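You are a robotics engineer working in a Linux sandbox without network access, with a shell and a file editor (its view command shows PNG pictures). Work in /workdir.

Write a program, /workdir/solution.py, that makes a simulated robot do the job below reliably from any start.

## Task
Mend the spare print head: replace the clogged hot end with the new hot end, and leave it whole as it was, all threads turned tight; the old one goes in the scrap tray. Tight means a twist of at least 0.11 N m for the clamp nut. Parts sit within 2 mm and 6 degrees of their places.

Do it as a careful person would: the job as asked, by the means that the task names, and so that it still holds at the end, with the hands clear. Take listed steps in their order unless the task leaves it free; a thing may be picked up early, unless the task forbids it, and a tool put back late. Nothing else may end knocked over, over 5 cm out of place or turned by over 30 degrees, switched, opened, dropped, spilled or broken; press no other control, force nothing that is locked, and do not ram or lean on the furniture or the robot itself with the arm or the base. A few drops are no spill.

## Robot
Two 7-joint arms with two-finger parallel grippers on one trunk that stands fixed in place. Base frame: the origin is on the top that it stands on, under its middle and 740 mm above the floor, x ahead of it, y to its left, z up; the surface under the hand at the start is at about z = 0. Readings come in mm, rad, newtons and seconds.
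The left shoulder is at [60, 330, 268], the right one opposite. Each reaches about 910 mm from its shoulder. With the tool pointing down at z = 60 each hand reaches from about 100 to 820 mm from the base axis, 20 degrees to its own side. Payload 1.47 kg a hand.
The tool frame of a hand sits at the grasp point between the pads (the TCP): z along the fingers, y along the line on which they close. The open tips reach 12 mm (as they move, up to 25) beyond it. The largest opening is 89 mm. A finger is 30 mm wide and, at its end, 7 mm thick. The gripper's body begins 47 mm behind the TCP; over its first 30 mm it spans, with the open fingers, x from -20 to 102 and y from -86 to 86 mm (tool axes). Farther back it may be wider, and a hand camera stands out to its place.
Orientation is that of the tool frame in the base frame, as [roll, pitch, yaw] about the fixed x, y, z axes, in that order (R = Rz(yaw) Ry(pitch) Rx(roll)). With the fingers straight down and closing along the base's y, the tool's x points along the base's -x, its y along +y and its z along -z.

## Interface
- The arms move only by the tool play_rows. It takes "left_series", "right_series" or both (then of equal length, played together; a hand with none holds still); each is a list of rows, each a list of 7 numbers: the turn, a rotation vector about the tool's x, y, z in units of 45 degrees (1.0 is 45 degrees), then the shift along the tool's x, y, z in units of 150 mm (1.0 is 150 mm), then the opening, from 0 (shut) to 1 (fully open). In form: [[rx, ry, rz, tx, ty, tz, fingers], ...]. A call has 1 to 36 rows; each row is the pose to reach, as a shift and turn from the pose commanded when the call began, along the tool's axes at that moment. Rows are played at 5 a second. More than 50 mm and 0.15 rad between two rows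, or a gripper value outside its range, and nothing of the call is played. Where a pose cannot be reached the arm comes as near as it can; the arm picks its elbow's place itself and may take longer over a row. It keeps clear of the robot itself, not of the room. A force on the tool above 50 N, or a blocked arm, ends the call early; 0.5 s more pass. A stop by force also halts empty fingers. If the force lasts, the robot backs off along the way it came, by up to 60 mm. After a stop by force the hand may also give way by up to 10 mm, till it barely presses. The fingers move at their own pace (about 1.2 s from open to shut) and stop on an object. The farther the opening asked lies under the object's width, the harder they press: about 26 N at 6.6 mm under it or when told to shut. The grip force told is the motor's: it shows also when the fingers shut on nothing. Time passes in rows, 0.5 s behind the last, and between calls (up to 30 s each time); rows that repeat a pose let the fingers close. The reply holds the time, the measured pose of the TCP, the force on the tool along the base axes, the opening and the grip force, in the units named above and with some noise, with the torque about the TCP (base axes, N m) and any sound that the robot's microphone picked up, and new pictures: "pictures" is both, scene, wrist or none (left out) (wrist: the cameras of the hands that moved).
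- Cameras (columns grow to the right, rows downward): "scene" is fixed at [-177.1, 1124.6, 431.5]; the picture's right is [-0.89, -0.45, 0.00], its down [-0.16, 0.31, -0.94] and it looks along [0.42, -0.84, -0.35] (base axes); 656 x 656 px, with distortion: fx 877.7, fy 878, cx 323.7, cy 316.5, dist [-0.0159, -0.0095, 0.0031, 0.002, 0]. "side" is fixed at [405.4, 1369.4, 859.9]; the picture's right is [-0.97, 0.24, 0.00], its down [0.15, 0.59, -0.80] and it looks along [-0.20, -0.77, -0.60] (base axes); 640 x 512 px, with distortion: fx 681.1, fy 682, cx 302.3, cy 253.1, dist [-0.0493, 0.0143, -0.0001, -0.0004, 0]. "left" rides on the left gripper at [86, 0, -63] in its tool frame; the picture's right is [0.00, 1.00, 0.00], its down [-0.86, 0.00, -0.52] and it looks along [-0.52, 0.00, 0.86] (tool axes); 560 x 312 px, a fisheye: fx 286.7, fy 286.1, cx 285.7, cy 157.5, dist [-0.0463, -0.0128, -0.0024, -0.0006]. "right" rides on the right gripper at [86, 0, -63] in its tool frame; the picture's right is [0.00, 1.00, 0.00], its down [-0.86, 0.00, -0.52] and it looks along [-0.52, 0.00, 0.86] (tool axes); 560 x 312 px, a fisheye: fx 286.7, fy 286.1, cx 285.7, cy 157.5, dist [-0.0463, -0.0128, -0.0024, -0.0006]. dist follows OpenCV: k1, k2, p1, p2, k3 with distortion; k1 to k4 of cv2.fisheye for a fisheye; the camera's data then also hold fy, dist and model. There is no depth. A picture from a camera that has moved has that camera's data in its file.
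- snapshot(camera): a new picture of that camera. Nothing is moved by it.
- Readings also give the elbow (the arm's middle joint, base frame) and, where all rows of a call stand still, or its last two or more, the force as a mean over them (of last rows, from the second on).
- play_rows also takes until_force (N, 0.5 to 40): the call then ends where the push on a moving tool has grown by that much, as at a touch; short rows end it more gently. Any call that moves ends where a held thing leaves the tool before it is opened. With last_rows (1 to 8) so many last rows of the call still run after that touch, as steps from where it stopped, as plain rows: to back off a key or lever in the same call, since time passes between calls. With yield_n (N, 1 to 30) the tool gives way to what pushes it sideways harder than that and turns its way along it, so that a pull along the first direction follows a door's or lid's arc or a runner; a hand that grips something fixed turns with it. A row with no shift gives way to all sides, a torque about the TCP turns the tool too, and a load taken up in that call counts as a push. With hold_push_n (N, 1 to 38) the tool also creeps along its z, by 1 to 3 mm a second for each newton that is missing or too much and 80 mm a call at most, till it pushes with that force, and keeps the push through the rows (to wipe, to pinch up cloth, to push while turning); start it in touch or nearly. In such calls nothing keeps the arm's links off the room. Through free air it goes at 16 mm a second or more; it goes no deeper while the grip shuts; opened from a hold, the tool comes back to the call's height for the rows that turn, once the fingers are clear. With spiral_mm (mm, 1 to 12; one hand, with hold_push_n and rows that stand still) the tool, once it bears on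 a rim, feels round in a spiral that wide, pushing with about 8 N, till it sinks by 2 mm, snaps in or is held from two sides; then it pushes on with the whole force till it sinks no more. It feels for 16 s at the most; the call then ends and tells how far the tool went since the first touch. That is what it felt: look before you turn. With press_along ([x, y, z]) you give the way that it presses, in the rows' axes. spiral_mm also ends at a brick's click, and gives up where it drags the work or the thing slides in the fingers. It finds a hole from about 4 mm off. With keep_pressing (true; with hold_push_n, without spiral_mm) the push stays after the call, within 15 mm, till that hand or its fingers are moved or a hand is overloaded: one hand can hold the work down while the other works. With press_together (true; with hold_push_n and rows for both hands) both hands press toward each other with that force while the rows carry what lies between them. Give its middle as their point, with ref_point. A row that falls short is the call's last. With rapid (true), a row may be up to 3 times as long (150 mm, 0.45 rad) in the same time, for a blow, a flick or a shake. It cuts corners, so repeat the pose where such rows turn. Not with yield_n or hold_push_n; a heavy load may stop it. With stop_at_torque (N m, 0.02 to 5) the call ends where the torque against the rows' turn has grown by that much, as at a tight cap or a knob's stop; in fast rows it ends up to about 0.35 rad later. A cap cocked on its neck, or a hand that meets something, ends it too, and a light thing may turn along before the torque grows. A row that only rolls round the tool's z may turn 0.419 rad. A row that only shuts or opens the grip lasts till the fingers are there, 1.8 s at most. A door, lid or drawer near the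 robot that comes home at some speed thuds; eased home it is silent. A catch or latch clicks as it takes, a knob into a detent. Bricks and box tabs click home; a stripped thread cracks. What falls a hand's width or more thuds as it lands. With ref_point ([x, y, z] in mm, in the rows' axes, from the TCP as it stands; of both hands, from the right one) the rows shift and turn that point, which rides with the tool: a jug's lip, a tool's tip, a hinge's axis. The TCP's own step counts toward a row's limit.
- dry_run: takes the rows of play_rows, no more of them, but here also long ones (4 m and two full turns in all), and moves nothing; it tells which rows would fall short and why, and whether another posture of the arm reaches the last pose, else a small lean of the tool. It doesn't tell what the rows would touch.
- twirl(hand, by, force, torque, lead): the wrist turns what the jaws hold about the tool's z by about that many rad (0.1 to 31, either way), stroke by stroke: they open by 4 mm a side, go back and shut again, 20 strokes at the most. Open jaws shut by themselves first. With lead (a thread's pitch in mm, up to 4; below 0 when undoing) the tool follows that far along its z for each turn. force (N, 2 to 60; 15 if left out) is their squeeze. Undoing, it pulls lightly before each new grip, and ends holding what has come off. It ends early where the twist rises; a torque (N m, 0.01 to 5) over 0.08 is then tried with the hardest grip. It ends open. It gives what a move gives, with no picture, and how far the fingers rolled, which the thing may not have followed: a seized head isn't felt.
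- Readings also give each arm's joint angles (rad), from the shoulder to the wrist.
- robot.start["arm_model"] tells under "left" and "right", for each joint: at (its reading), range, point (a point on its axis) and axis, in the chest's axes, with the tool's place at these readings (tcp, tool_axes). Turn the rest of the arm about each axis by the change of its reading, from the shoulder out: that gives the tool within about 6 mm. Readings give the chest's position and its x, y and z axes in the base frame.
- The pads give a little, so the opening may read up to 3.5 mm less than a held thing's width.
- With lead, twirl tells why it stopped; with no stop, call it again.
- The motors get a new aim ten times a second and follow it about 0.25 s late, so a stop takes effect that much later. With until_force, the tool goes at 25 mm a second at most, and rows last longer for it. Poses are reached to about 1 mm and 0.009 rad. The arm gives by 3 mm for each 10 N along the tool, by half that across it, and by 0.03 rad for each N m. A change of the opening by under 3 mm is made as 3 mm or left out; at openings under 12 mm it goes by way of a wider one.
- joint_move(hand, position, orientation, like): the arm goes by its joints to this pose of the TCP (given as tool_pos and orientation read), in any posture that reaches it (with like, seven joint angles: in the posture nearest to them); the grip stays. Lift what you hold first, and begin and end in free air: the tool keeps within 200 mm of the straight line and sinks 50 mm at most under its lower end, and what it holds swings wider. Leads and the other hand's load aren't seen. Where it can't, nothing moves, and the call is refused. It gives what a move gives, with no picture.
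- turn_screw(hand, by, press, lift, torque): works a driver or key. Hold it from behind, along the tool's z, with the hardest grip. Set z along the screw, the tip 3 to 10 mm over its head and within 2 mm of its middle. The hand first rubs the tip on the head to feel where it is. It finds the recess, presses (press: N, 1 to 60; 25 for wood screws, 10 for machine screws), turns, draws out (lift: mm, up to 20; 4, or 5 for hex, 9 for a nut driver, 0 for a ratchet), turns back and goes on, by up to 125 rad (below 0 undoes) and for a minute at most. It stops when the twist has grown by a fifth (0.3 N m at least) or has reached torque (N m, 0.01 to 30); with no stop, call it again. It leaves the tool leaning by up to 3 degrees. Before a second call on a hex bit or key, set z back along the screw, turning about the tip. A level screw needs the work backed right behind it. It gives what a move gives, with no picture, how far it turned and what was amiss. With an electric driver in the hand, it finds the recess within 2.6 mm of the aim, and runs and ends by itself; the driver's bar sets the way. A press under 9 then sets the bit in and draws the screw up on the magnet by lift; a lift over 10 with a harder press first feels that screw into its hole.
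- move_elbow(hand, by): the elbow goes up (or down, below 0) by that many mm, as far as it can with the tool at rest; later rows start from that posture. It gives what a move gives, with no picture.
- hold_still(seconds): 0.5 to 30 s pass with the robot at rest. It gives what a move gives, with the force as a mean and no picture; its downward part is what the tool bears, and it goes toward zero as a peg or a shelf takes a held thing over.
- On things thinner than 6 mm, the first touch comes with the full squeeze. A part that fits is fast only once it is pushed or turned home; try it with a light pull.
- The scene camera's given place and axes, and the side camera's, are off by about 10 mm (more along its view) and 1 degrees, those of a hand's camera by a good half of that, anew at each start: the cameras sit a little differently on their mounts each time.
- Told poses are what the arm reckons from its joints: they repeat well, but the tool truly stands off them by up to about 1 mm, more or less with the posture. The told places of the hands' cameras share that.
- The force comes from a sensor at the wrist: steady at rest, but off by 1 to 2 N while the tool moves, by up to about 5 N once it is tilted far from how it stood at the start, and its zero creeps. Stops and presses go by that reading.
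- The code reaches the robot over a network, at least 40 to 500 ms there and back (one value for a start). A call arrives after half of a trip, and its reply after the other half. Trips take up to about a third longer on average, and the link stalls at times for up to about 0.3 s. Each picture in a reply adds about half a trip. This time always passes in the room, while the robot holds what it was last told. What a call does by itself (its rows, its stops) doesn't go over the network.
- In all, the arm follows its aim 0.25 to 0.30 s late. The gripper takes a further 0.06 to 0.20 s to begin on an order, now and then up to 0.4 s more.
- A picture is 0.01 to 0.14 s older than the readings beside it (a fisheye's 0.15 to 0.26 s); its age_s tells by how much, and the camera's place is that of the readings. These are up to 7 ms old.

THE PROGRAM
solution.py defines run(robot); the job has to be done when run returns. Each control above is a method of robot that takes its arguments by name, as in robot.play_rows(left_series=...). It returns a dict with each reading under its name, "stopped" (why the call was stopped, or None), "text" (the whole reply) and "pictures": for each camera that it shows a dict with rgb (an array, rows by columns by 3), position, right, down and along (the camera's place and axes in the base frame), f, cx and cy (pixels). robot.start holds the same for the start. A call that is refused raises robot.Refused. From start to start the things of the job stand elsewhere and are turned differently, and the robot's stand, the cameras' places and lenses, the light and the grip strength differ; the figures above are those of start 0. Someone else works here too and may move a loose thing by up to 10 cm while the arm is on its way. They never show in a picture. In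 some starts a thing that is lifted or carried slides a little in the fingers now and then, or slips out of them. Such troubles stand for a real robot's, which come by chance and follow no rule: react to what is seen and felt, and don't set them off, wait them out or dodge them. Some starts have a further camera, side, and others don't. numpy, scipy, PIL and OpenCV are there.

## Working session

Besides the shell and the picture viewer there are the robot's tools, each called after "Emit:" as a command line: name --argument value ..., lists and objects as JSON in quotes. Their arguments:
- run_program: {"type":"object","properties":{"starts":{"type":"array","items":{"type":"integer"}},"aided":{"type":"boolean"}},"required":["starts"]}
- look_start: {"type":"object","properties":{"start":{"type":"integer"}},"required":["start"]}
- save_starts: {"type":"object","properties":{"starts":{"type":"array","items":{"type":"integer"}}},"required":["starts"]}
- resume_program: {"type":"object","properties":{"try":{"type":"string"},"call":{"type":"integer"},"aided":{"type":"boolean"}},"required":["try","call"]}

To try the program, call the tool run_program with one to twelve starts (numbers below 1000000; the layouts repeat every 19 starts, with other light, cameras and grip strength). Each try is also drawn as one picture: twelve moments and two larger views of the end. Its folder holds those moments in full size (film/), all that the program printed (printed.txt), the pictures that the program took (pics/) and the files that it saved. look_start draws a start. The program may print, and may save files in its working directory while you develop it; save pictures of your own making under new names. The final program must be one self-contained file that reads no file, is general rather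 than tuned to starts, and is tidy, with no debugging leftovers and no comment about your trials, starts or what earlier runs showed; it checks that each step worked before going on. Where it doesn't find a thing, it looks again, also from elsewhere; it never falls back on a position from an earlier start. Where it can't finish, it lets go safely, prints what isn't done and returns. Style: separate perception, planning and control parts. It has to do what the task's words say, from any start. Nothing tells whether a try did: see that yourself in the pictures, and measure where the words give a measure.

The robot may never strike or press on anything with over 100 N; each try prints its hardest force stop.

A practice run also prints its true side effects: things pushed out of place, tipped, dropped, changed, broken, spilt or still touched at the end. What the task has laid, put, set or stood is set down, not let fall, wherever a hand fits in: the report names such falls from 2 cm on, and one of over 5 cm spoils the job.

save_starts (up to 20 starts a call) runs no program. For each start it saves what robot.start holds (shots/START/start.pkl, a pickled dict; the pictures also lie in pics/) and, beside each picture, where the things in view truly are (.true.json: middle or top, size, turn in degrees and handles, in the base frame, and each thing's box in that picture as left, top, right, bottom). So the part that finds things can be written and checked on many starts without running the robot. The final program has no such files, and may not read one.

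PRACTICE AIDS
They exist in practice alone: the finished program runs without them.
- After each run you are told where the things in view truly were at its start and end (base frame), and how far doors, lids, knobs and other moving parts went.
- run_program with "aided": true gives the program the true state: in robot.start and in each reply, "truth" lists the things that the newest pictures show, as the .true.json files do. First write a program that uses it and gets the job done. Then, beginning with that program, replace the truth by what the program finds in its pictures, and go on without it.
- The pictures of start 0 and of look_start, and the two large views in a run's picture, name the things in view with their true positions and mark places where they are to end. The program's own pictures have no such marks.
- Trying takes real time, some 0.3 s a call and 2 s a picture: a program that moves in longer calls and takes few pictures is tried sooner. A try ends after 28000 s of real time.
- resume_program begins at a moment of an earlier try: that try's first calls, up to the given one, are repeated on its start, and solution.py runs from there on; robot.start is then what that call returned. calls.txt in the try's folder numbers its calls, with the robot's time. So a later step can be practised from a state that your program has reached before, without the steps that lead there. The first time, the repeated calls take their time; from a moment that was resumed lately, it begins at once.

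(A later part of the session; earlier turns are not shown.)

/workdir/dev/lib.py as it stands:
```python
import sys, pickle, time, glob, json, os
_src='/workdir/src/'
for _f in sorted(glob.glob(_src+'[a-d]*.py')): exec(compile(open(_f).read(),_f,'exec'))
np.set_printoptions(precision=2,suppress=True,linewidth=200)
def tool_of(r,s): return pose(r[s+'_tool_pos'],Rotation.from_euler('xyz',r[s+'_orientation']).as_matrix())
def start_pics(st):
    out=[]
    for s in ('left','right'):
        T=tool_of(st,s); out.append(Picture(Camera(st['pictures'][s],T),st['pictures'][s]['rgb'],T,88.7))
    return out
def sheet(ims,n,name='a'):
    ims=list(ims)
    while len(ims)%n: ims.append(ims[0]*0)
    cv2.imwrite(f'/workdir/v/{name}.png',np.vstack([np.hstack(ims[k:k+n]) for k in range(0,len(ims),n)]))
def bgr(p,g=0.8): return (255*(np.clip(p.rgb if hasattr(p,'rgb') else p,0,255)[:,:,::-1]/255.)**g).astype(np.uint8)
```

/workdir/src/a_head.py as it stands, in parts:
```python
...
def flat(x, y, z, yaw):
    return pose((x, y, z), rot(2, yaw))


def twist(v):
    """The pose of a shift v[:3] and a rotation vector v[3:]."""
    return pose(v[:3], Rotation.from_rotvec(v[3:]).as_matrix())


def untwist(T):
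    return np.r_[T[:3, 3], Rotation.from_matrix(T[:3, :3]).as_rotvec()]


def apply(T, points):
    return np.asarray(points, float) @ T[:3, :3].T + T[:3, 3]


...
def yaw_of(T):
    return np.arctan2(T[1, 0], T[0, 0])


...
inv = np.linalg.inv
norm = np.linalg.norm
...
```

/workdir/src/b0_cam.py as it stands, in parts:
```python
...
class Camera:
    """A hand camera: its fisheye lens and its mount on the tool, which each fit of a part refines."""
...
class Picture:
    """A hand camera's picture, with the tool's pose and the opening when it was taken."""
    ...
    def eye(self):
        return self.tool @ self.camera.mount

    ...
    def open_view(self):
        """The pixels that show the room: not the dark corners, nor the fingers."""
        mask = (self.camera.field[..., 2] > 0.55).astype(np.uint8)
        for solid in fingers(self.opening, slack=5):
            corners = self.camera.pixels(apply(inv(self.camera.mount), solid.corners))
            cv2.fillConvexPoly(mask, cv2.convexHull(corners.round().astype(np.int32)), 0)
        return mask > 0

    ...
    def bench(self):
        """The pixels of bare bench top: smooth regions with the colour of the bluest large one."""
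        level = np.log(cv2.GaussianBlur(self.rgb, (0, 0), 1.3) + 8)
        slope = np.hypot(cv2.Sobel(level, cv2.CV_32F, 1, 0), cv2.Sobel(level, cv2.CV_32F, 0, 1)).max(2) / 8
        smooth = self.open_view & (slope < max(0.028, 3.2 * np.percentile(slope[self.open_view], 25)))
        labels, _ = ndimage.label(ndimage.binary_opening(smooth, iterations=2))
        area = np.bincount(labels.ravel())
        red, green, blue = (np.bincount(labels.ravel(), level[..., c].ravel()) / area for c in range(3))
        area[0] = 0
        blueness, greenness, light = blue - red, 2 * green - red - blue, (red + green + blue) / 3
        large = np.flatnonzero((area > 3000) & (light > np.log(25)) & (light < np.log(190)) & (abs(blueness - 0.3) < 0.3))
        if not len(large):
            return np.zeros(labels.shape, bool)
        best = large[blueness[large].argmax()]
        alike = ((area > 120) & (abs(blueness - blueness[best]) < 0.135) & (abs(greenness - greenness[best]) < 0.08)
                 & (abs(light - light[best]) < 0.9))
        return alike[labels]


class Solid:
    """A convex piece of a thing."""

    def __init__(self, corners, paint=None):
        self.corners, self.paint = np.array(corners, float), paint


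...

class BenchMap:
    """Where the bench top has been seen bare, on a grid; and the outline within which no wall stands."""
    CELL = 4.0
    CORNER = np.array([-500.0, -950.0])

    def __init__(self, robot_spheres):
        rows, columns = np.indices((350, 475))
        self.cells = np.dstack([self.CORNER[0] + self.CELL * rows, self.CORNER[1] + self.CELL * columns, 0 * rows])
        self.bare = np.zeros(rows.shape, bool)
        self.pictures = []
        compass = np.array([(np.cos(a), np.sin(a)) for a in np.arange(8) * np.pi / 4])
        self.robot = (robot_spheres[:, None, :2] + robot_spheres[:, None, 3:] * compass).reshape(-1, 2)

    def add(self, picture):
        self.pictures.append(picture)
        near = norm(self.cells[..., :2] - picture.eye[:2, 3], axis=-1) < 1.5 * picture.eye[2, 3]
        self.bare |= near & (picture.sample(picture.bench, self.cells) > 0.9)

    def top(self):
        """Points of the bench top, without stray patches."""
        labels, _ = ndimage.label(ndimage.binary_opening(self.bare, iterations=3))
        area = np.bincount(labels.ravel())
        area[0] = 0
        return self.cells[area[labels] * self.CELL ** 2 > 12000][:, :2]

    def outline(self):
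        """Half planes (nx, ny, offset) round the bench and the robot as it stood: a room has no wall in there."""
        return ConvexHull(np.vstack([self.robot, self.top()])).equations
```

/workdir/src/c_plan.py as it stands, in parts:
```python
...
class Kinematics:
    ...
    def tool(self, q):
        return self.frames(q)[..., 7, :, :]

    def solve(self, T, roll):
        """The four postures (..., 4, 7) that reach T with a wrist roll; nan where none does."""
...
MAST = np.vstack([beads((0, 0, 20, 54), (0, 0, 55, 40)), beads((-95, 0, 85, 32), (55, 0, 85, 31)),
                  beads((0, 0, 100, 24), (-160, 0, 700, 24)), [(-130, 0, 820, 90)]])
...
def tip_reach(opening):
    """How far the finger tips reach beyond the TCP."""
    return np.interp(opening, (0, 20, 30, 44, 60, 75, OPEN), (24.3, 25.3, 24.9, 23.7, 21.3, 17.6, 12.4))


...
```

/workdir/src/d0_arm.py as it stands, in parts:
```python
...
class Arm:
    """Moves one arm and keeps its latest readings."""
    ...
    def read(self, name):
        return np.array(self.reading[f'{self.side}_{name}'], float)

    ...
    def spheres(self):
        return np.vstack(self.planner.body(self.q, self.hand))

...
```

View /workdir/v/a.png

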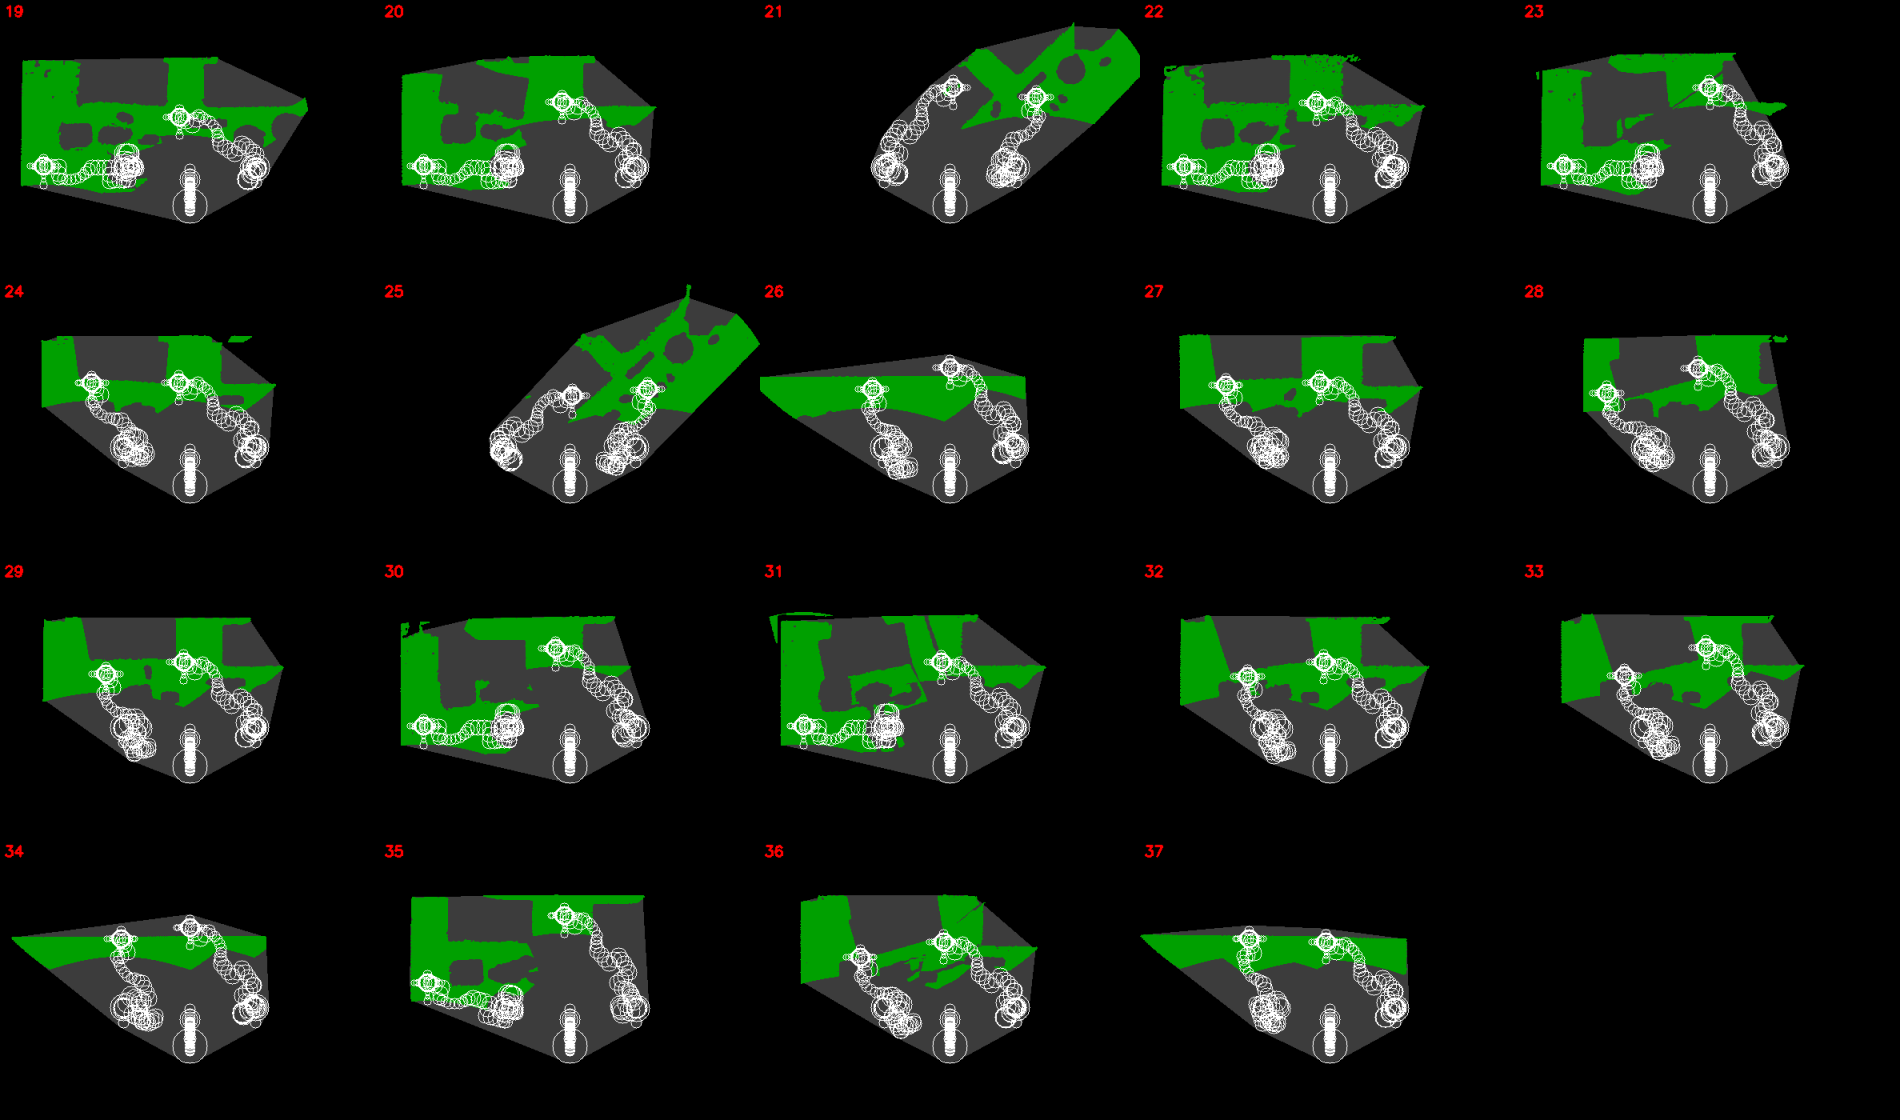

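Emit:
run_program --starts '[25,30,26,31]' --aided true

```text
start 25: the program ran to its end; ended at 51 s after 46 calls; force stops 0; side effects: none; picture: runs/014_start25/film.png
truly, at the start (base frame, mm): new hot end middle [307.0, -278.0, 11.0], turned 18.0 degrees; fan shroud middle [112.0, -72.0, 50.0], turned -45.0 degrees; clamp nut middle [139.0, -64.0, 70.0], turned -45.0 degrees; clogged hot end middle [99.0, -85.0, 44.0], turned -45.0 degrees; scrap top [35.0, -155.0, 4.0], turned 53.0 degrees; leaflet middle [340.0, 17.0, 133.0], turned -49.0 degrees; axle pin middle [333.0, -416.0, 7.0], turned -125.0 degrees; axle pin middle [376.0, -459.0, 7.0], turned -130.0 degrees; ball bearing middle [427.0, -300.0, 16.0], turned -45.0 degrees; ball bearing middle [451.0, -324.0, 15.0], turned 45.0 degrees; ball bearing middle [479.0, -353.0, 15.0], turned 45.0 degrees; axle pin middle [418.0, -501.0, 7.0], turned -135.0 degrees; ball bearing middle [507.0, -381.0, 15.0], turned 45.0 degrees; scrap tray middle [35.0, -155.0, 13.0], turned 53.0 degrees; turntable base middle [558.0, -545.0, 30.0], turned -45.0 degrees
truly, at the end (base frame, mm): new hot end middle [307.0, -278.0, 11.0], turned 18.0 degrees; fan shroud middle [112.0, -72.0, 50.0], turned -45.0 degrees; clamp nut middle [139.0, -64.0, 70.0], turned -45.0 degrees; clogged hot end middle [99.0, -85.0, 44.0], turned -45.0 degrees; scrap top [35.0, -155.0, 4.0], turned 53.0 degrees; axle pin middle [376.0, -459.0, 7.0], turned -130.0 degrees; axle pin middle [333.0, -416.0, 7.0], turned -125.0 degrees; axle pin middle [418.0, -501.0, 7.0], turned -135.0 degrees; leaflet middle [340.0, 17.0, 133.0], turned -49.0 degrees; ball bearing middle [479.0, -353.0, 15.0], turned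 45.0 degrees; ball bearing middle [507.0, -381.0, 15.0], turned 45.0 degrees; ball bearing middle [451.0, -324.0, 15.0], turned 45.0 degrees; ball bearing middle [427.0, -300.0, 16.0], turned -45.0 degrees; turntable base middle [558.0, -545.0, 30.0], turned -45.0 degrees
left 1 0.1 [ 0.89 -0.17  0.03  1.93  0.    1.38 -2.22] [ 1.19  0.04 -0.23  1.6  -0.32  1.95  2.48] dq 0.37 [340.  69. 371.] None
left 2 0.4 [ 0.79 -0.31  0.42  1.91 -0.09  2.01  2.7 ] [-0.35 -1.12  0.58  2.34 -0.03  1.81  1.51] dq 0.01 [230. 290. 372.] None
[(340, -110, 89), (170, -130, 135), (400, -330, 44), (330, -560, -44), (340, 110, 89), (170, 130, 89), (230, 330, 90)]

start 30: the program ran to its end; ended at 54 s after 40 calls; force stops 0; side effects: none; picture: runs/014_start30/film.png
truly, at the start (base frame, mm): new hot end middle [238.0, 272.0, 11.0], turned -47.0 degrees; fan shroud middle [228.0, 370.0, 50.0], turned -90.0 degrees; clamp nut middle [253.0, 356.0, 70.0], turned -90.0 degrees; clogged hot end middle [209.0, 370.0, 44.0], turned -90.0 degrees; scrap top [230.0, 570.0, 4.0], turned -87.0 degrees; ball bearing middle [290.0, -14.0, 16.0], turned -90.0 degrees; ball bearing middle [289.0, -48.0, 15.0], turned 0.0 degrees; ball bearing middle [289.0, -88.0, 15.0], turned 0.0 degrees; ball bearing middle [289.0, -128.0, 15.0], turned 0.0 degrees; leaflet middle [479.0, -280.0, 133.0], turned -90.0 degrees; scrap tray middle [230.0, 570.0, 13.0], turned -87.0 degrees; leaflet middle [403.0, 442.0, 133.0], turned -90.0 degrees; axle pin middle [141.0, -30.0, 7.0], turned -170.0 degrees; axle pin middle [141.0, -90.0, 7.0], turned -175.0 degrees
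truly, at the end (base frame, mm): new hot end middle [238.0, 272.0, 11.0], turned -47.0 degrees; fan shroud middle [228.0, 370.0, 50.0], turned -90.0 degrees; clamp nut middle [253.0, 356.0, 70.0], turned -90.0 degrees; clogged hot end middle [209.0, 370.0, 44.0], turned -90.0 degrees; scrap top [230.0, 570.0, 4.0], turned -87.0 degrees; leaflet middle [403.0, 442.0, 133.0], turned -90.0 degrees; platter middle [260.0, -480.0, 11.0], turned -90.0 degrees; scrap tray middle [230.0, 570.0, 13.0], turned -87.0 degrees; leaflet middle [479.0, -280.0, 133.0], turned -90.0 degrees
[(340, -110, -179), (170, -130, 179), (400, -330, 90), (330, -560, -134), (340, 110, 90), (170, 130, 134), (400, 330, 89), (330, 560, 90)]

start 26: the program ran to its end; ended at 32 s after 32 calls; force stops 0; side effects: none; picture: runs/014_start26/film.png
truly, at the start (base frame, mm): new hot end middle [40.0, 95.0, 11.0], turned 95.0 degrees; fan shroud middle [122.0, 80.0, 50.0], turned 90.0 degrees; clamp nut middle [97.0, 94.0, 70.0], turned 90.0 degrees; clogged hot end middle [141.0, 80.0, 44.0], turned 90.0 degrees; scrap top [120.0, -120.0, 4.0], turned 93.0 degrees; axle pin middle [209.0, 480.0, 7.0], turned 10.0 degrees; axle pin middle [209.0, 540.0, 7.0], turned 5.0 degrees; axle pin middle [209.0, 600.0, 7.0], turned 0.0 degrees; ball bearing middle [60.0, 464.0, 16.0], turned 90.0 degrees; ball bearing middle [61.0, 498.0, 15.0], turned 180.0 degrees
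truly, at the end (base frame, mm): new hot end middle [40.0, 95.0, 11.0], turned 95.0 degrees; fan shroud middle [122.0, 80.0, 50.0], turned 90.0 degrees; clamp nut middle [97.0, 94.0, 70.0], turned 90.0 degrees; clogged hot end middle [141.0, 80.0, 44.0], turned 90.0 degrees; scrap top [120.0, -120.0, 4.0], turned 93.0 degrees; axle pin middle [209.0, 540.0, 7.0], turned 5.0 degrees; axle pin middle [209.0, 480.0, 7.0], turned 10.0 degrees; axle pin middle [209.0, 600.0, 7.0], turned 0.0 degrees; ball bearing middle [61.0, 538.0, 15.0], turned 180.0 degrees; ball bearing middle [61.0, 498.0, 15.0], turned 180.0 degrees
[(340, -110, 90), (170, -130, 134), (400, -330, 0), (340, 110, 90), (170, 130, 134), (400, 330, 90), (330, 560, 90)]

start 31: the program ran to its end; ended at 38 s after 34 calls; force stops 0; side effects: none; picture: runs/014_start31/film.png
truly, at the start (base frame, mm): new hot end middle [18.0, 179.0, 11.0], turned 64.0 degrees; fan shroud middle [228.0, 370.0, 50.0], turned -90.0 degrees; clamp nut middle [253.0, 356.0, 70.0], turned -90.0 degrees; clogged hot end middle [209.0, 370.0, 44.0], turned -90.0 degrees; scrap top [230.0, 570.0, 4.0], turned -87.0 degrees; ball bearing middle [290.0, -14.0, 16.0], turned -90.0 degrees; ball bearing middle [289.0, -48.0, 15.0], turned 0.0 degrees; ball bearing middle [289.0, -88.0, 15.0], turned 0.0 degrees; ball bearing middle [289.0, -128.0, 15.0], turned 0.0 degrees; leaflet middle [479.0, -280.0, 133.0], turned -90.0 degrees; axle pin middle [141.0, -30.0, 7.0], turned -170.0 degrees; axle pin middle [141.0, -90.0, 7.0], turned -175.0 degrees; scrap tray middle [230.0, 570.0, 13.0], turned -87.0 degrees; leaflet middle [441.0, 419.0, 133.0], turned -79.0 degrees
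truly, at the end (base frame, mm): new hot end middle [18.0, 179.0, 11.0], turned 64.0 degrees; fan shroud middle [228.0, 370.0, 50.0], turned -90.0 degrees; clamp nut middle [253.0, 356.0, 70.0], turned -90.0 degrees; clogged hot end middle [209.0, 370.0, 44.0], turned -90.0 degrees; scrap top [230.0, 570.0, 4.0], turned -87.0 degrees; leaflet middle [441.0, 419.0, 133.0], turned -79.0 degrees; platter middle [260.0, -480.0, 11.0], turned -90.0 degrees; scrap tray middle [230.0, 570.0, 13.0], turned -87.0 degrees; leaflet middle [479.0, -280.0, 133.0], turned -90.0 degrees
[(340, -110, -179), (170, -130, 179), (400, -330, 90), (330, -560, 0), (340, 110, 90), (170, 130, 134), (400, 330, 90), (330, 560, 90)]
```

```bash
cd /workdir/dev; cat >> lib.py <<'EOF'
def load_survey(f):
    D=pickle.load(open(f,'rb')); st=D['start']
    class Rb: start=st
    arms={s:Arm(Rb,s) for s in ('left','right')}
    b=BenchMap(np.vstack([MAST]+[a.spheres() for a in arms.values()]))
    truth={}
    for l in D['log']:
        b.add(Picture(arms[l['side']].camera,l['rgb'],l['tool'],l['width']))
        for t in l['truth'] or []: truth[(t['name'],tuple(t.get('centre',t.get('top'))))]=t
    return b,arms,list(truth.values()),D
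def mapim(b):
    eq=b.outline(); ins=(b.cells[...,:2]@eq[:,:2].T+eq[:,2]).max(-1)<0
    im=np.zeros(b.bare.shape+(3,),np.uint8); im[ins]=70; im[b.bare]=(0,130,0); return im
def mappx(b,p): return (int((p[1]-b.CORNER[1])/b.CELL),int((p[0]-b.CORNER[0])/b.CELL))
EOF
cat > t4.py <<'EOF'
exec(open('lib.py').read())
ims=[]
for f in sorted(glob.glob('/workdir/runs/014*/survey.pkl')):
    b,arms,truth,D=load_survey(f); im=mapim(b)
    for t in truth: cv2.circle(im,mappx(b,t.get('centre',t.get('top'))),2,(0,0,255),-1)
    for p in b.pictures: cv2.circle(im,mappx(b,p.eye[:3,3]),4,(255,255,0))
    ims.append(cv2.resize(np.ascontiguousarray(im[::-1,::-1]),None,fx=1.6,fy=1.6,interpolation=cv2.INTER_NEAREST))
    if 'start26' in f: sheet([bgr(p) for p in b.pictures],3,'b')
sheet(ims,2)
EOF
python3 t4.py
```

```text
(no output)
```

View /workdir/v/a.png

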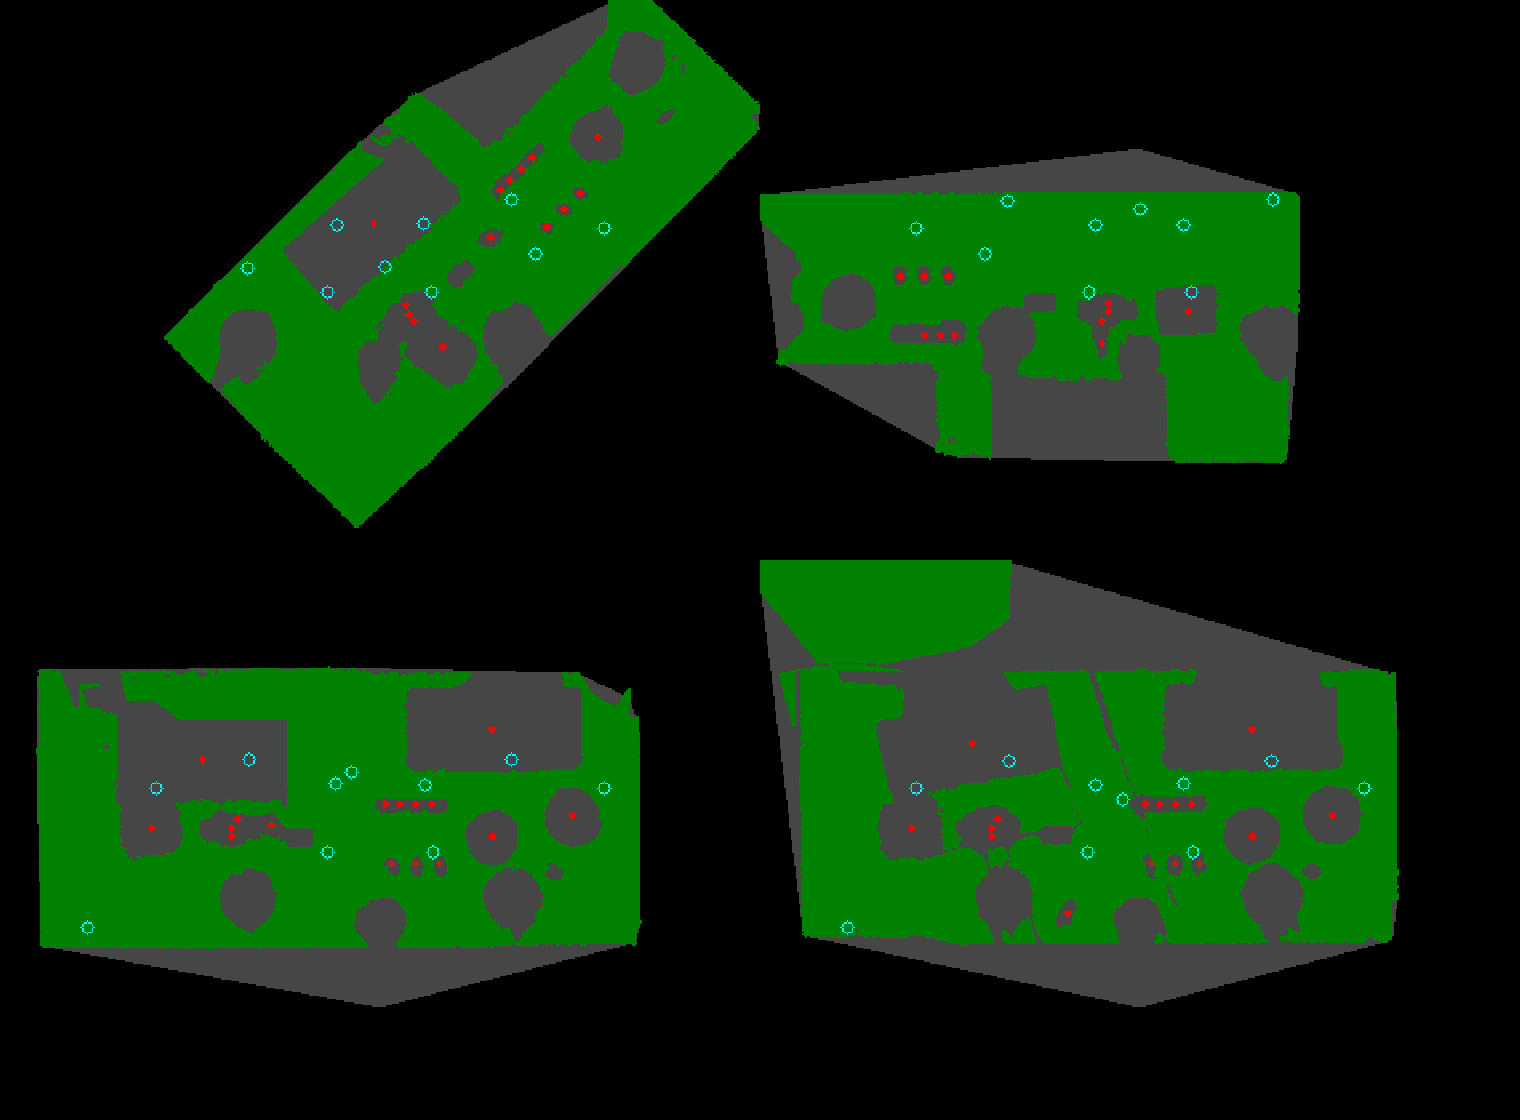

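View /workdir/v/b.png

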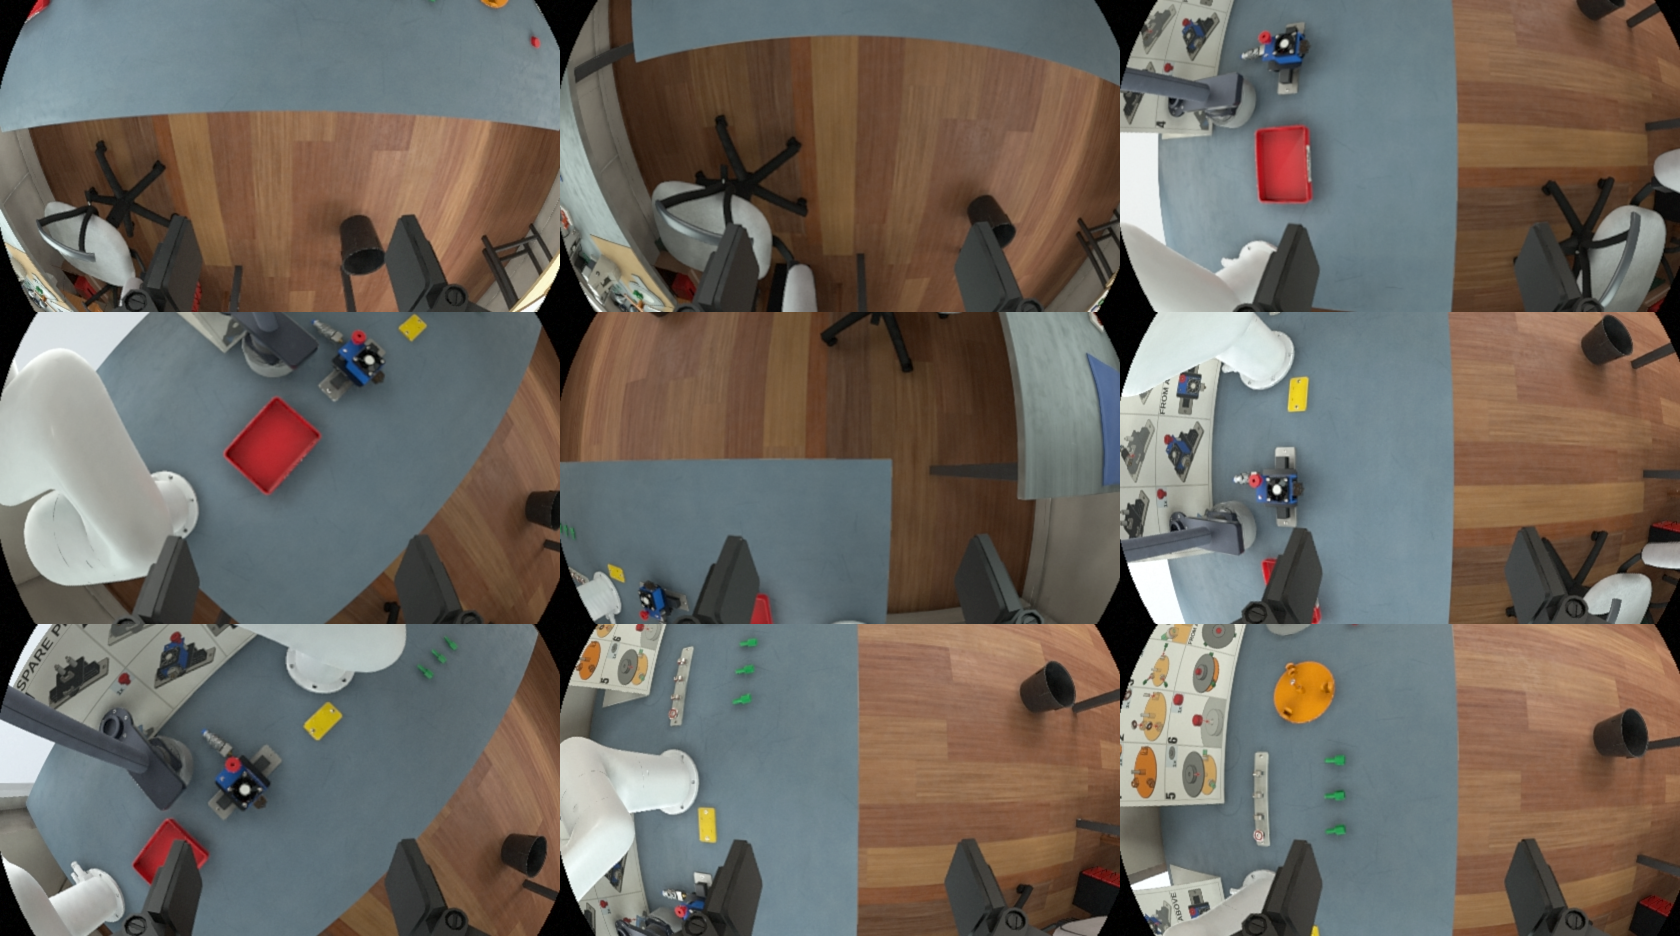

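```bash
cd /workdir/src; python3 - <<'EOF'
s=open('b0_cam.py').read()
i=s.index('class Solid:'); j=s.index('class BenchMap:')
open('b3_map.py','w').write(s[j:])
s=s[:i]
s=s.replace('''                 & (abs(light - light[best]) < 0.9))
        return alike[labels]
''','''                 & (abs(light - light[best]) < 0.9) & (light < np.log(205)))
        return alike[labels]

    @functools.cached_property
    def paints(self):
        """How much each pixel looks like each paint, from -1 to 1, judged against the bench nearby."""
        level = np.log(cv2.GaussianBlur(self.rgb, (0, 0), 0.8) + 8)
        weight = self.bench.astype(np.float32)[..., None]
        usual = np.median(level[self.bench], axis=0) if self.bench.any() else np.log([72, 88, 98])
        nearby = cv2.GaussianBlur(np.dstack([level * weight, weight])[::4, ::4], (0, 0), 5)
        nearby = (nearby[..., :3] + 0.01 * usual) / (nearby[..., 3:] + 0.01)
        red, green, blue = np.moveaxis(level - cv2.resize(nearby, level.shape[1::-1]), -1, 0)
        warm, light = red - blue, (red + green + blue) / 3
        paints = {
            'blue': (-warm - 0.4) / 0.2,
            'red': (red - green - 0.7 - 1.5 * np.maximum(green - blue - 0.2, 0)) / 0.2,
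            'black': np.minimum((-light - 0.45) / 0.25, (0.6 - abs(warm - 0.2)) / 0.2),
            'metal': np.minimum.reduce([(warm - 0.11) / 0.07, (0.9 - warm) / 0.2, (light + 0.5) / 0.2,
                                        (red - green + 0.05) / 0.05]),
        }
        return {name: (np.clip(layer, -1, 1) * self.open_view).astype(np.float32) for name, layer in paints.items()}
''')
s=s.replace("for solid in fingers(self.opening, slack=5):","for solid in fingers(round(self.opening), 4).solids:")
open('b0_cam.py','w').write(s)
EOF
cat > b1_model.py <<'EOF'
class Solid:
    """A convex piece of a thing, in one paint."""

    def __init__(self, corners, paint):
        self.corners, self.paint = np.array(corners, float), paint
        hull = ConvexHull(self.corners)
        self.planes = np.unique(hull.equations.round(5), axis=0)
        self.edges = []         # point, direction and the normals of the two faces that meet there
        for face, neighbours in enumerate(hull.neighbors):
            for k, other in enumerate(neighbours):
                normals = hull.equations[[face, other], :3]
                if other > face and normals[0] @ normals[1] < 0.9999:
                    a, b = self.corners[np.delete(hull.simplices[face], k)]
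                    count = max(1, round(norm(b - a) / 1.6))
                    self.edges += [(a + (b - a) * (i + 0.5) / count, (b - a) / norm(b - a), *normals)
                                   for i in range(count)]

    def depth(self, points):
        return -(points @ self.planes[:, :3].T + self.planes[:, 3]).max(-1)


def block(x, y, z, paint):
    return Solid(list(itertools.product(x, y, z)), paint)


def lathe(axis, profile, paint, centre=(0, 0), sides=24):
    """A turned piece about the x (0) or z (2) axis; the profile lists (place, diameter)."""
    angles = (np.arange(sides) + 0.5) * 2 * np.pi / sides
    rings = [(centre[0] + d / 2 * np.cos(a), centre[1] + d / 2 * np.sin(a), at) for at, d in profile for a in angles]
    return Solid(np.roll(rings, 1 if axis == 0 else 0, axis=1), paint)


class Model:
    """A thing's shape as convex pieces, with points along its edges."""

    def __init__(self, solids):
        self.solids = solids
        self.corners = np.vstack([solid.corners for solid in solids])
        edges, paints = [], []
        for solid in solids:
            own = np.array(solid.edges)
            for other in solids:
                if other is not solid:
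                    own = own[other.depth(own[:, 0]) < (-0.05 if other.paint == solid.paint else 0.05)]
            edges.append(own)
            paints += [solid.paint] * len(own)
        self.edges, self.edge_paints = np.vstack(edges), np.array(paints)

    def hides(self, eye, points):
        """Which points lie behind the thing, seen from eye."""
        rays = points - eye
        end = 1 - 0.5 / norm(rays, axis=-1)
        hidden = np.zeros(len(points), bool)
        for solid in self.solids:
            slope = rays @ solid.planes[:, :3].T + 1e-9
            cut = -(solid.planes[:, :3] @ eye + solid.planes[:, 3]) / slope
            enter, leave = np.where(slope < 0, cut, 0).max(1), np.where(slope > 0, cut, np.inf).min(1)
            hidden |= enter + 0.002 < np.minimum(leave, end)
        return hidden

    def visible_edges(self, eye):
        """Indices of the edge points on outlines and sharp creases that eye can see."""
        facing = np.einsum('nfi,ni->nf', self.edges[:, 2:], eye - self.edges[:, 0]) > 0
        sharp = (self.edges[:, 2] * self.edges[:, 3]).sum(-1) < 0.5
        drawn = np.flatnonzero((facing[:, 0] != facing[:, 1]) | (facing[:, 0] & sharp))
        return drawn[~self.hides(eye, self.edges[drawn, 0])]


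@functools.cache
def fingers(opening, slack):
    """The two fingers and their knuckles in the tool frame."""
    tip, half = tip_reach(opening), opening / 2
    return Model([block((-15 - slack, 15 + slack), (side * (half - slack), side * (half + thick + slack)),
                        (-70, end + slack), 'black')
                  for side in (1, -1) for thick, end in ((7, tip), (15, tip - 10), (32, tip - 40))])


EOF
cat > b2_fit.py <<'EOF'
class Sighting:
    """A thing's pose in one picture, from fitting its edges to the picture's."""
    FLOOR = np.diag(np.square([0.15, 0.15, 0.15, 0.003, 0.003, 0.002]))     # what no fit does better than

    def __init__(self, model, picture, guess, spread, reaches=(5, 3.5, 2.5, 2, 1.5), screens=()):
        self.model, self.picture = model, picture
        self.seen = expected = inv(picture.eye) @ guess         # the pose in the camera's frame
        self.screens = [(fingers(round(picture.opening), 0), picture.tool), *screens]
        prior = np.diag(np.asarray(spread, float) ** -2.0)
        self.information, self.support = np.zeros((6, 6)), 0.0
        for reach in reaches:
            points, normals, targets, weights = self.match(reach)
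            if len(points) < 15:
                return
            for _ in range(4):
                gaps = ((self.project(points) - targets) * normals).sum(-1)
                moved = [((self.project(apply(twist(step), points)) - targets) * normals).sum(-1) for step in 1e-4 * np.eye(6)]
                J = (np.array(moved) - gaps) / 1e-4
                trust = weights / (1 + (gaps / (0.3 * reach)) ** 2) ** 2
                self.information = (J * trust) @ J.T
                pull = (J * trust) @ gaps + prior @ untwist(inv(expected) @ self.seen)
                self.seen = self.seen @ twist(-np.linalg.solve(self.information + prior, pull))
        self.support = float(np.mean(weights * (abs(gaps) < 0.8)))      # the share of edges that the picture bears out
        self.information = self.information @ inv(np.eye(6) + self.FLOOR @ self.information)

    @property
    def pose(self):
        return self.picture.eye @ self.seen

    def project(self, points):
        return self.picture.camera.pixels(apply(self.seen, points))

    def match(self, reach):
        """For each visible edge point: its normal in the picture, and the best edge within reach along it."""
        picture, placed = self.picture, self.pose
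        shown = self.model.visible_edges(inv(self.seen)[:3, 3])
        for screen, at in self.screens:
            shown = shown[~screen.hides(apply(inv(at), picture.eye[:3, 3]), apply(inv(at) @ placed, self.model.edges[shown, 0]))]
        pixels = self.project(self.model.edges[shown, 0])
        inside = ((pixels > 6) & (pixels < np.array(picture.rgb.shape[1::-1]) - 7)).all(-1)
        shown, pixels = shown[inside], pixels[inside]
        points, directions, first, second = np.moveaxis(self.model.edges[shown], 1, 0)
        if not len(points):
            return points, pixels, pixels, np.zeros(0)
        along = self.project(points + 0.1 * directions) - pixels
        spacing = norm(along, axis=-1) / 0.1
        along /= 0.1 * spacing[:, None]
        normals = along[:, ::-1] * (1, -1)
        normals *= np.sign(((self.project(points + 0.1 * (first + second)) - pixels) * normals).sum(-1))[:, None]

        offsets = np.arange(-reach - 1, reach + 1.1, 0.5)
        grid = (pixels[:, None] + offsets[:, None] * normals[:, None]).astype(np.float32)
        profile = np.mean([cv2.remap(picture.rgb, grid + np.float32(k * along[:, None]), None, cv2.INTER_CUBIC)
                           for k in (-1.2, 0, 1.2)], axis=0)
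        change = (profile[:, :-2] - profile[:, 2:]) / (profile.mean((1, 2))[:, None, None] + 25)
        strength = norm(change, axis=-1)
        for paint, colour in (('blue', (-1.6, 0, 1)), ('red', (1, -1, -0.3))):
            own = self.model.edge_paints[shown] == paint
            strength[own] *= np.clip(0.35 + (change[own] @ colour) / (strength[own] + 1e-6), 0.35, 1.3)
        offsets = offsets[1:-1]
        peaks = (strength[:, 1:-1] >= strength[:, :-2]) & (strength[:, 1:-1] > strength[:, 2:])
        best = 1 + (peaks * np.sqrt(strength[:, 1:-1]) * np.exp(-0.5 * (offsets[1:-1] / reach) ** 2)).argmax(1)
        a, b, c = (strength[np.arange(len(best)), best + k] for k in (-1, 0, 1))
        found = offsets[best] + 0.25 * np.clip((a - c) / np.minimum(a - 2 * b + c, -1e-6), -1, 1)
        weights = peaks.any(1) * np.clip((b - 0.06) / 0.12, 0, 1)
        return points, normals, pixels + found[:, None] * normals, weights


def fuse(sightings, guess, spread, calibrate=False):
    """The pose that fits several sightings by one camera; to calibrate, the camera's mount is fitted too."""
    camera = sightings[0].picture.camera
    prior = np.r_[spread, camera.MOUNT_ERROR if calibrate else np.full(6, 1e-6)] ** -2.0

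    def misfit(s, v):
        return untwist(inv(s.picture.tool @ camera.mount @ twist(v[6:]) @ s.seen) @ guess @ twist(v[:6]))

    v = np.zeros(12)
    for step in range(6):
        H, pull = np.diag(prior), prior * v
        for s in sightings:
            gap = misfit(s, v)
            J = np.array([misfit(s, v + d) - gap for d in 1e-4 * np.eye(12)]) / 1e-4
            trust = 1 / (1 + gap @ s.information @ gap / 40) if step > 1 else 1
            H += trust * J @ s.information @ J.T
            pull += trust * J @ s.information @ gap
        v -= np.linalg.solve(H, pull)
    camera.mount = camera.mount @ twist(v[6:])
    return guess @ twist(v[:6])


EOF
cd ../dev; cat >> lib.py <<'EOF'
def overlay(model,p,T,im,f,off,col=(0,255,0)):
    C=inv(p.eye)@T; sh=model.visible_edges(inv(C)[:3,3])
    sh=sh[~fingers(round(p.opening),0).hides(p.camera.mount[:3,3],apply(inv(p.tool)@T,model.edges[sh,0]))]
    for u in p.pixels(apply(T,model.edges[sh,0])):
        x,y=((u-off+.5)*f-.5).round().astype(int)
        if 0<=x<im.shape[1]-1 and 0<=y<im.shape[0]-1: im[y:y+2,x:x+2]=col
def crop(p,P,size=160,f=3):
    u=p.pixels(np.array(P,float)); off=np.clip((u-size/2).round().astype(int),0,np.array([560,312])-size)
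    return cv2.resize(bgr(p,.7)[off[1]:off[1]+size,off[0]:off[0]+size],None,fx=f,fy=f,interpolation=cv2.INTER_CUBIC),off
def old_logs():
    st=pickle.load(open('/workdir/shots/9/start.pkl','rb')); cam=Camera(st['pictures']['right'],tool_of(st,'right'))
    return cam,{k:[Picture(cam,l['pic']['rgb'],l['T'],l['width']) for l in pickle.load(open(f'/workdir/runs/00{k}_start9/log_right.pkl','rb'))] for k in (2,5,6,7,8)}
EOF
cat > t5.py <<'EOF'
exec(open('lib.py').read())
cam,L=old_logs()
head=Model([block((-35,31),(-22,22),(56.5,59),'blue'),block((-35,5),(-22,22),(31,58),'blue'),block((-35,5),(-20,20),(59,67),'black'),lathe(2,[(67,15),(68,15)],'metal',(-15,0)),
 lathe(2,[(59,9),(73,9)],'red',(23,-14)),lathe(2,[(73,21),(81,21)],'red',(23,-14))])
G=flat(230,170,0,0); pics=L[2][1:8]+L[5][2:4]
for it in range(3):
    t=time.time()
    S=[Sighting(head,p,G,(4,4,3,.02,.02,.03),reaches=(14,10,7,5,3.5,2.5,2) if it==0 else (4,3,2,1.5)) for p in pics]
    G=fuse(S,flat(*G[:2,3],0,yaw_of(G)),(5,5,.01,1e-4,1e-4,.05),True)
    print(time.time()-t,G[:3,3],np.degrees(yaw_of(G)),cam.mount[:3,3],[round(s.support,2) for s in S])
pickle.dump(cam.mount,open('mount9.pkl','wb'))
ims=[]
for p in pics[:8]:
    im,off=crop(p,(228,170,55),170,2.8); overlay(head,p,G,im,2.8,off); ims.append(im)
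sheet(ims,4)
EOF
python3 t5.py
```

```text
0.5040340423583984 [230.02 169.88   0.  ] 0.32788098704713264 [ 81.05  -1.01 -55.51] [0.59, 0.53, 0.48, 0.6, 0.47, 0.59, 0.58, 0.61, 0.53]
0.40942859649658203 [229.96 169.87   0.  ] 0.49209075044415396 [ 80.27  -1.19 -55.58] [0.62, 0.62, 0.52, 0.63, 0.49, 0.65, 0.57, 0.64, 0.55]
0.4188544750213623 [229.95 169.87   0.  ] 0.5367998865489672 [ 80.19  -1.24 -55.62] [0.62, 0.62, 0.51, 0.63, 0.49, 0.66, 0.58, 0.63, 0.56]
```

View /workdir/v/a.png

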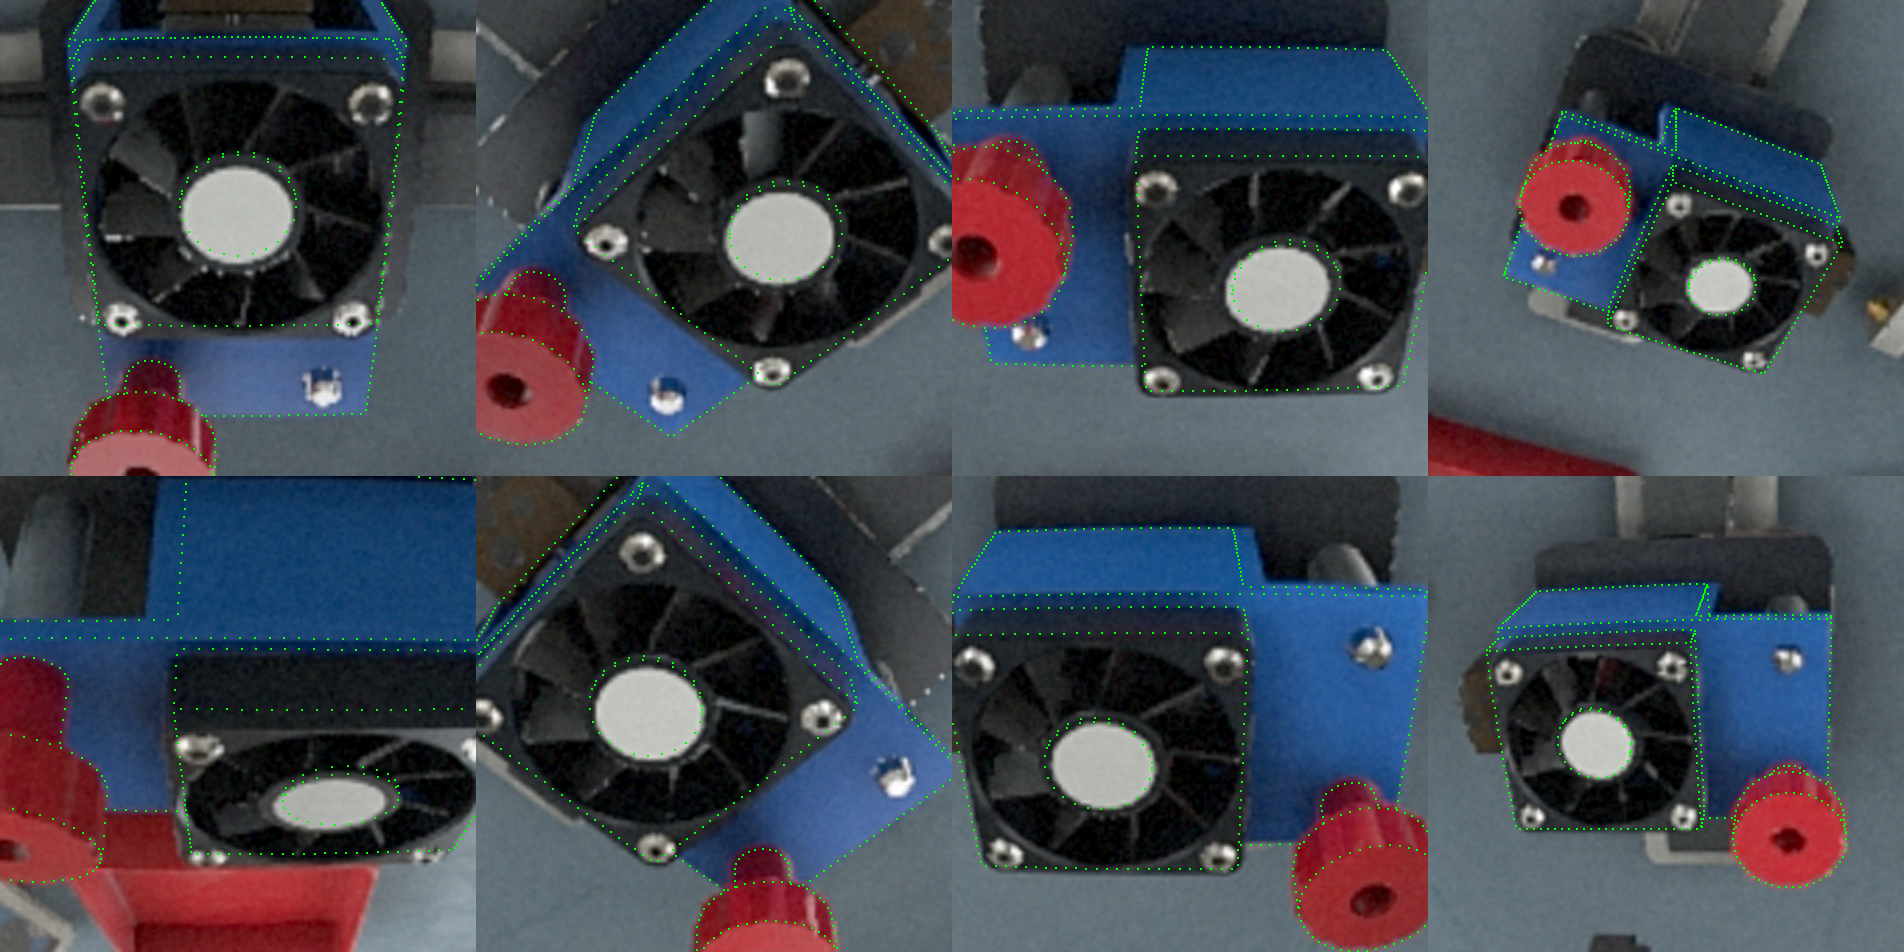

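```bash
cd /workdir/dev; cat > t6.py <<'EOF'
exec(open('lib.py').read())
cam,L=old_logs(); cam.mount=pickle.load(open('mount9.pkl','rb'))
f=lambda p:cv2.resize(bgr(p,.7)[22:312,130:440],None,fx=1.5,fy=1.5,interpolation=cv2.INTER_CUBIC)
sheet([f(L[6][i]) for i in (3,6,7,10,11,12)]+[f(L[7][i]) for i in (18,20)],4)
for i in (11,12): print(L[6][i].tool[:3,3],np.degrees(yaw_of(L[6][i].tool)))
for l in pickle.load(open('/workdir/runs/006_start9/log_right.pkl','rb'))[12]['truth']: 
    if l['name'] in('fan shroud','clamp nut'): print(l)
EOF
python3 t6.py
```

```text
[330.4 149.8  37.2] 89.78248649699998
[329.7 150.3 130.8] 90.18355695359158
{'name': 'fan shroud', 'centre': [330.0, 161.0, 19.0], 'size': [44.0, 66.0, 38.0], 'yaw': 0.0, 'tilt': 0, 'foot_top_z': [0.0, 38.0]}
{'name': 'clamp nut', 'centre': [300.0, 60.0, 11.0], 'size': [21.0, 21.0, 22.0], 'yaw': 172.0, 'tilt': 0, 'foot_top_z': [0.0, 22.0]}
```

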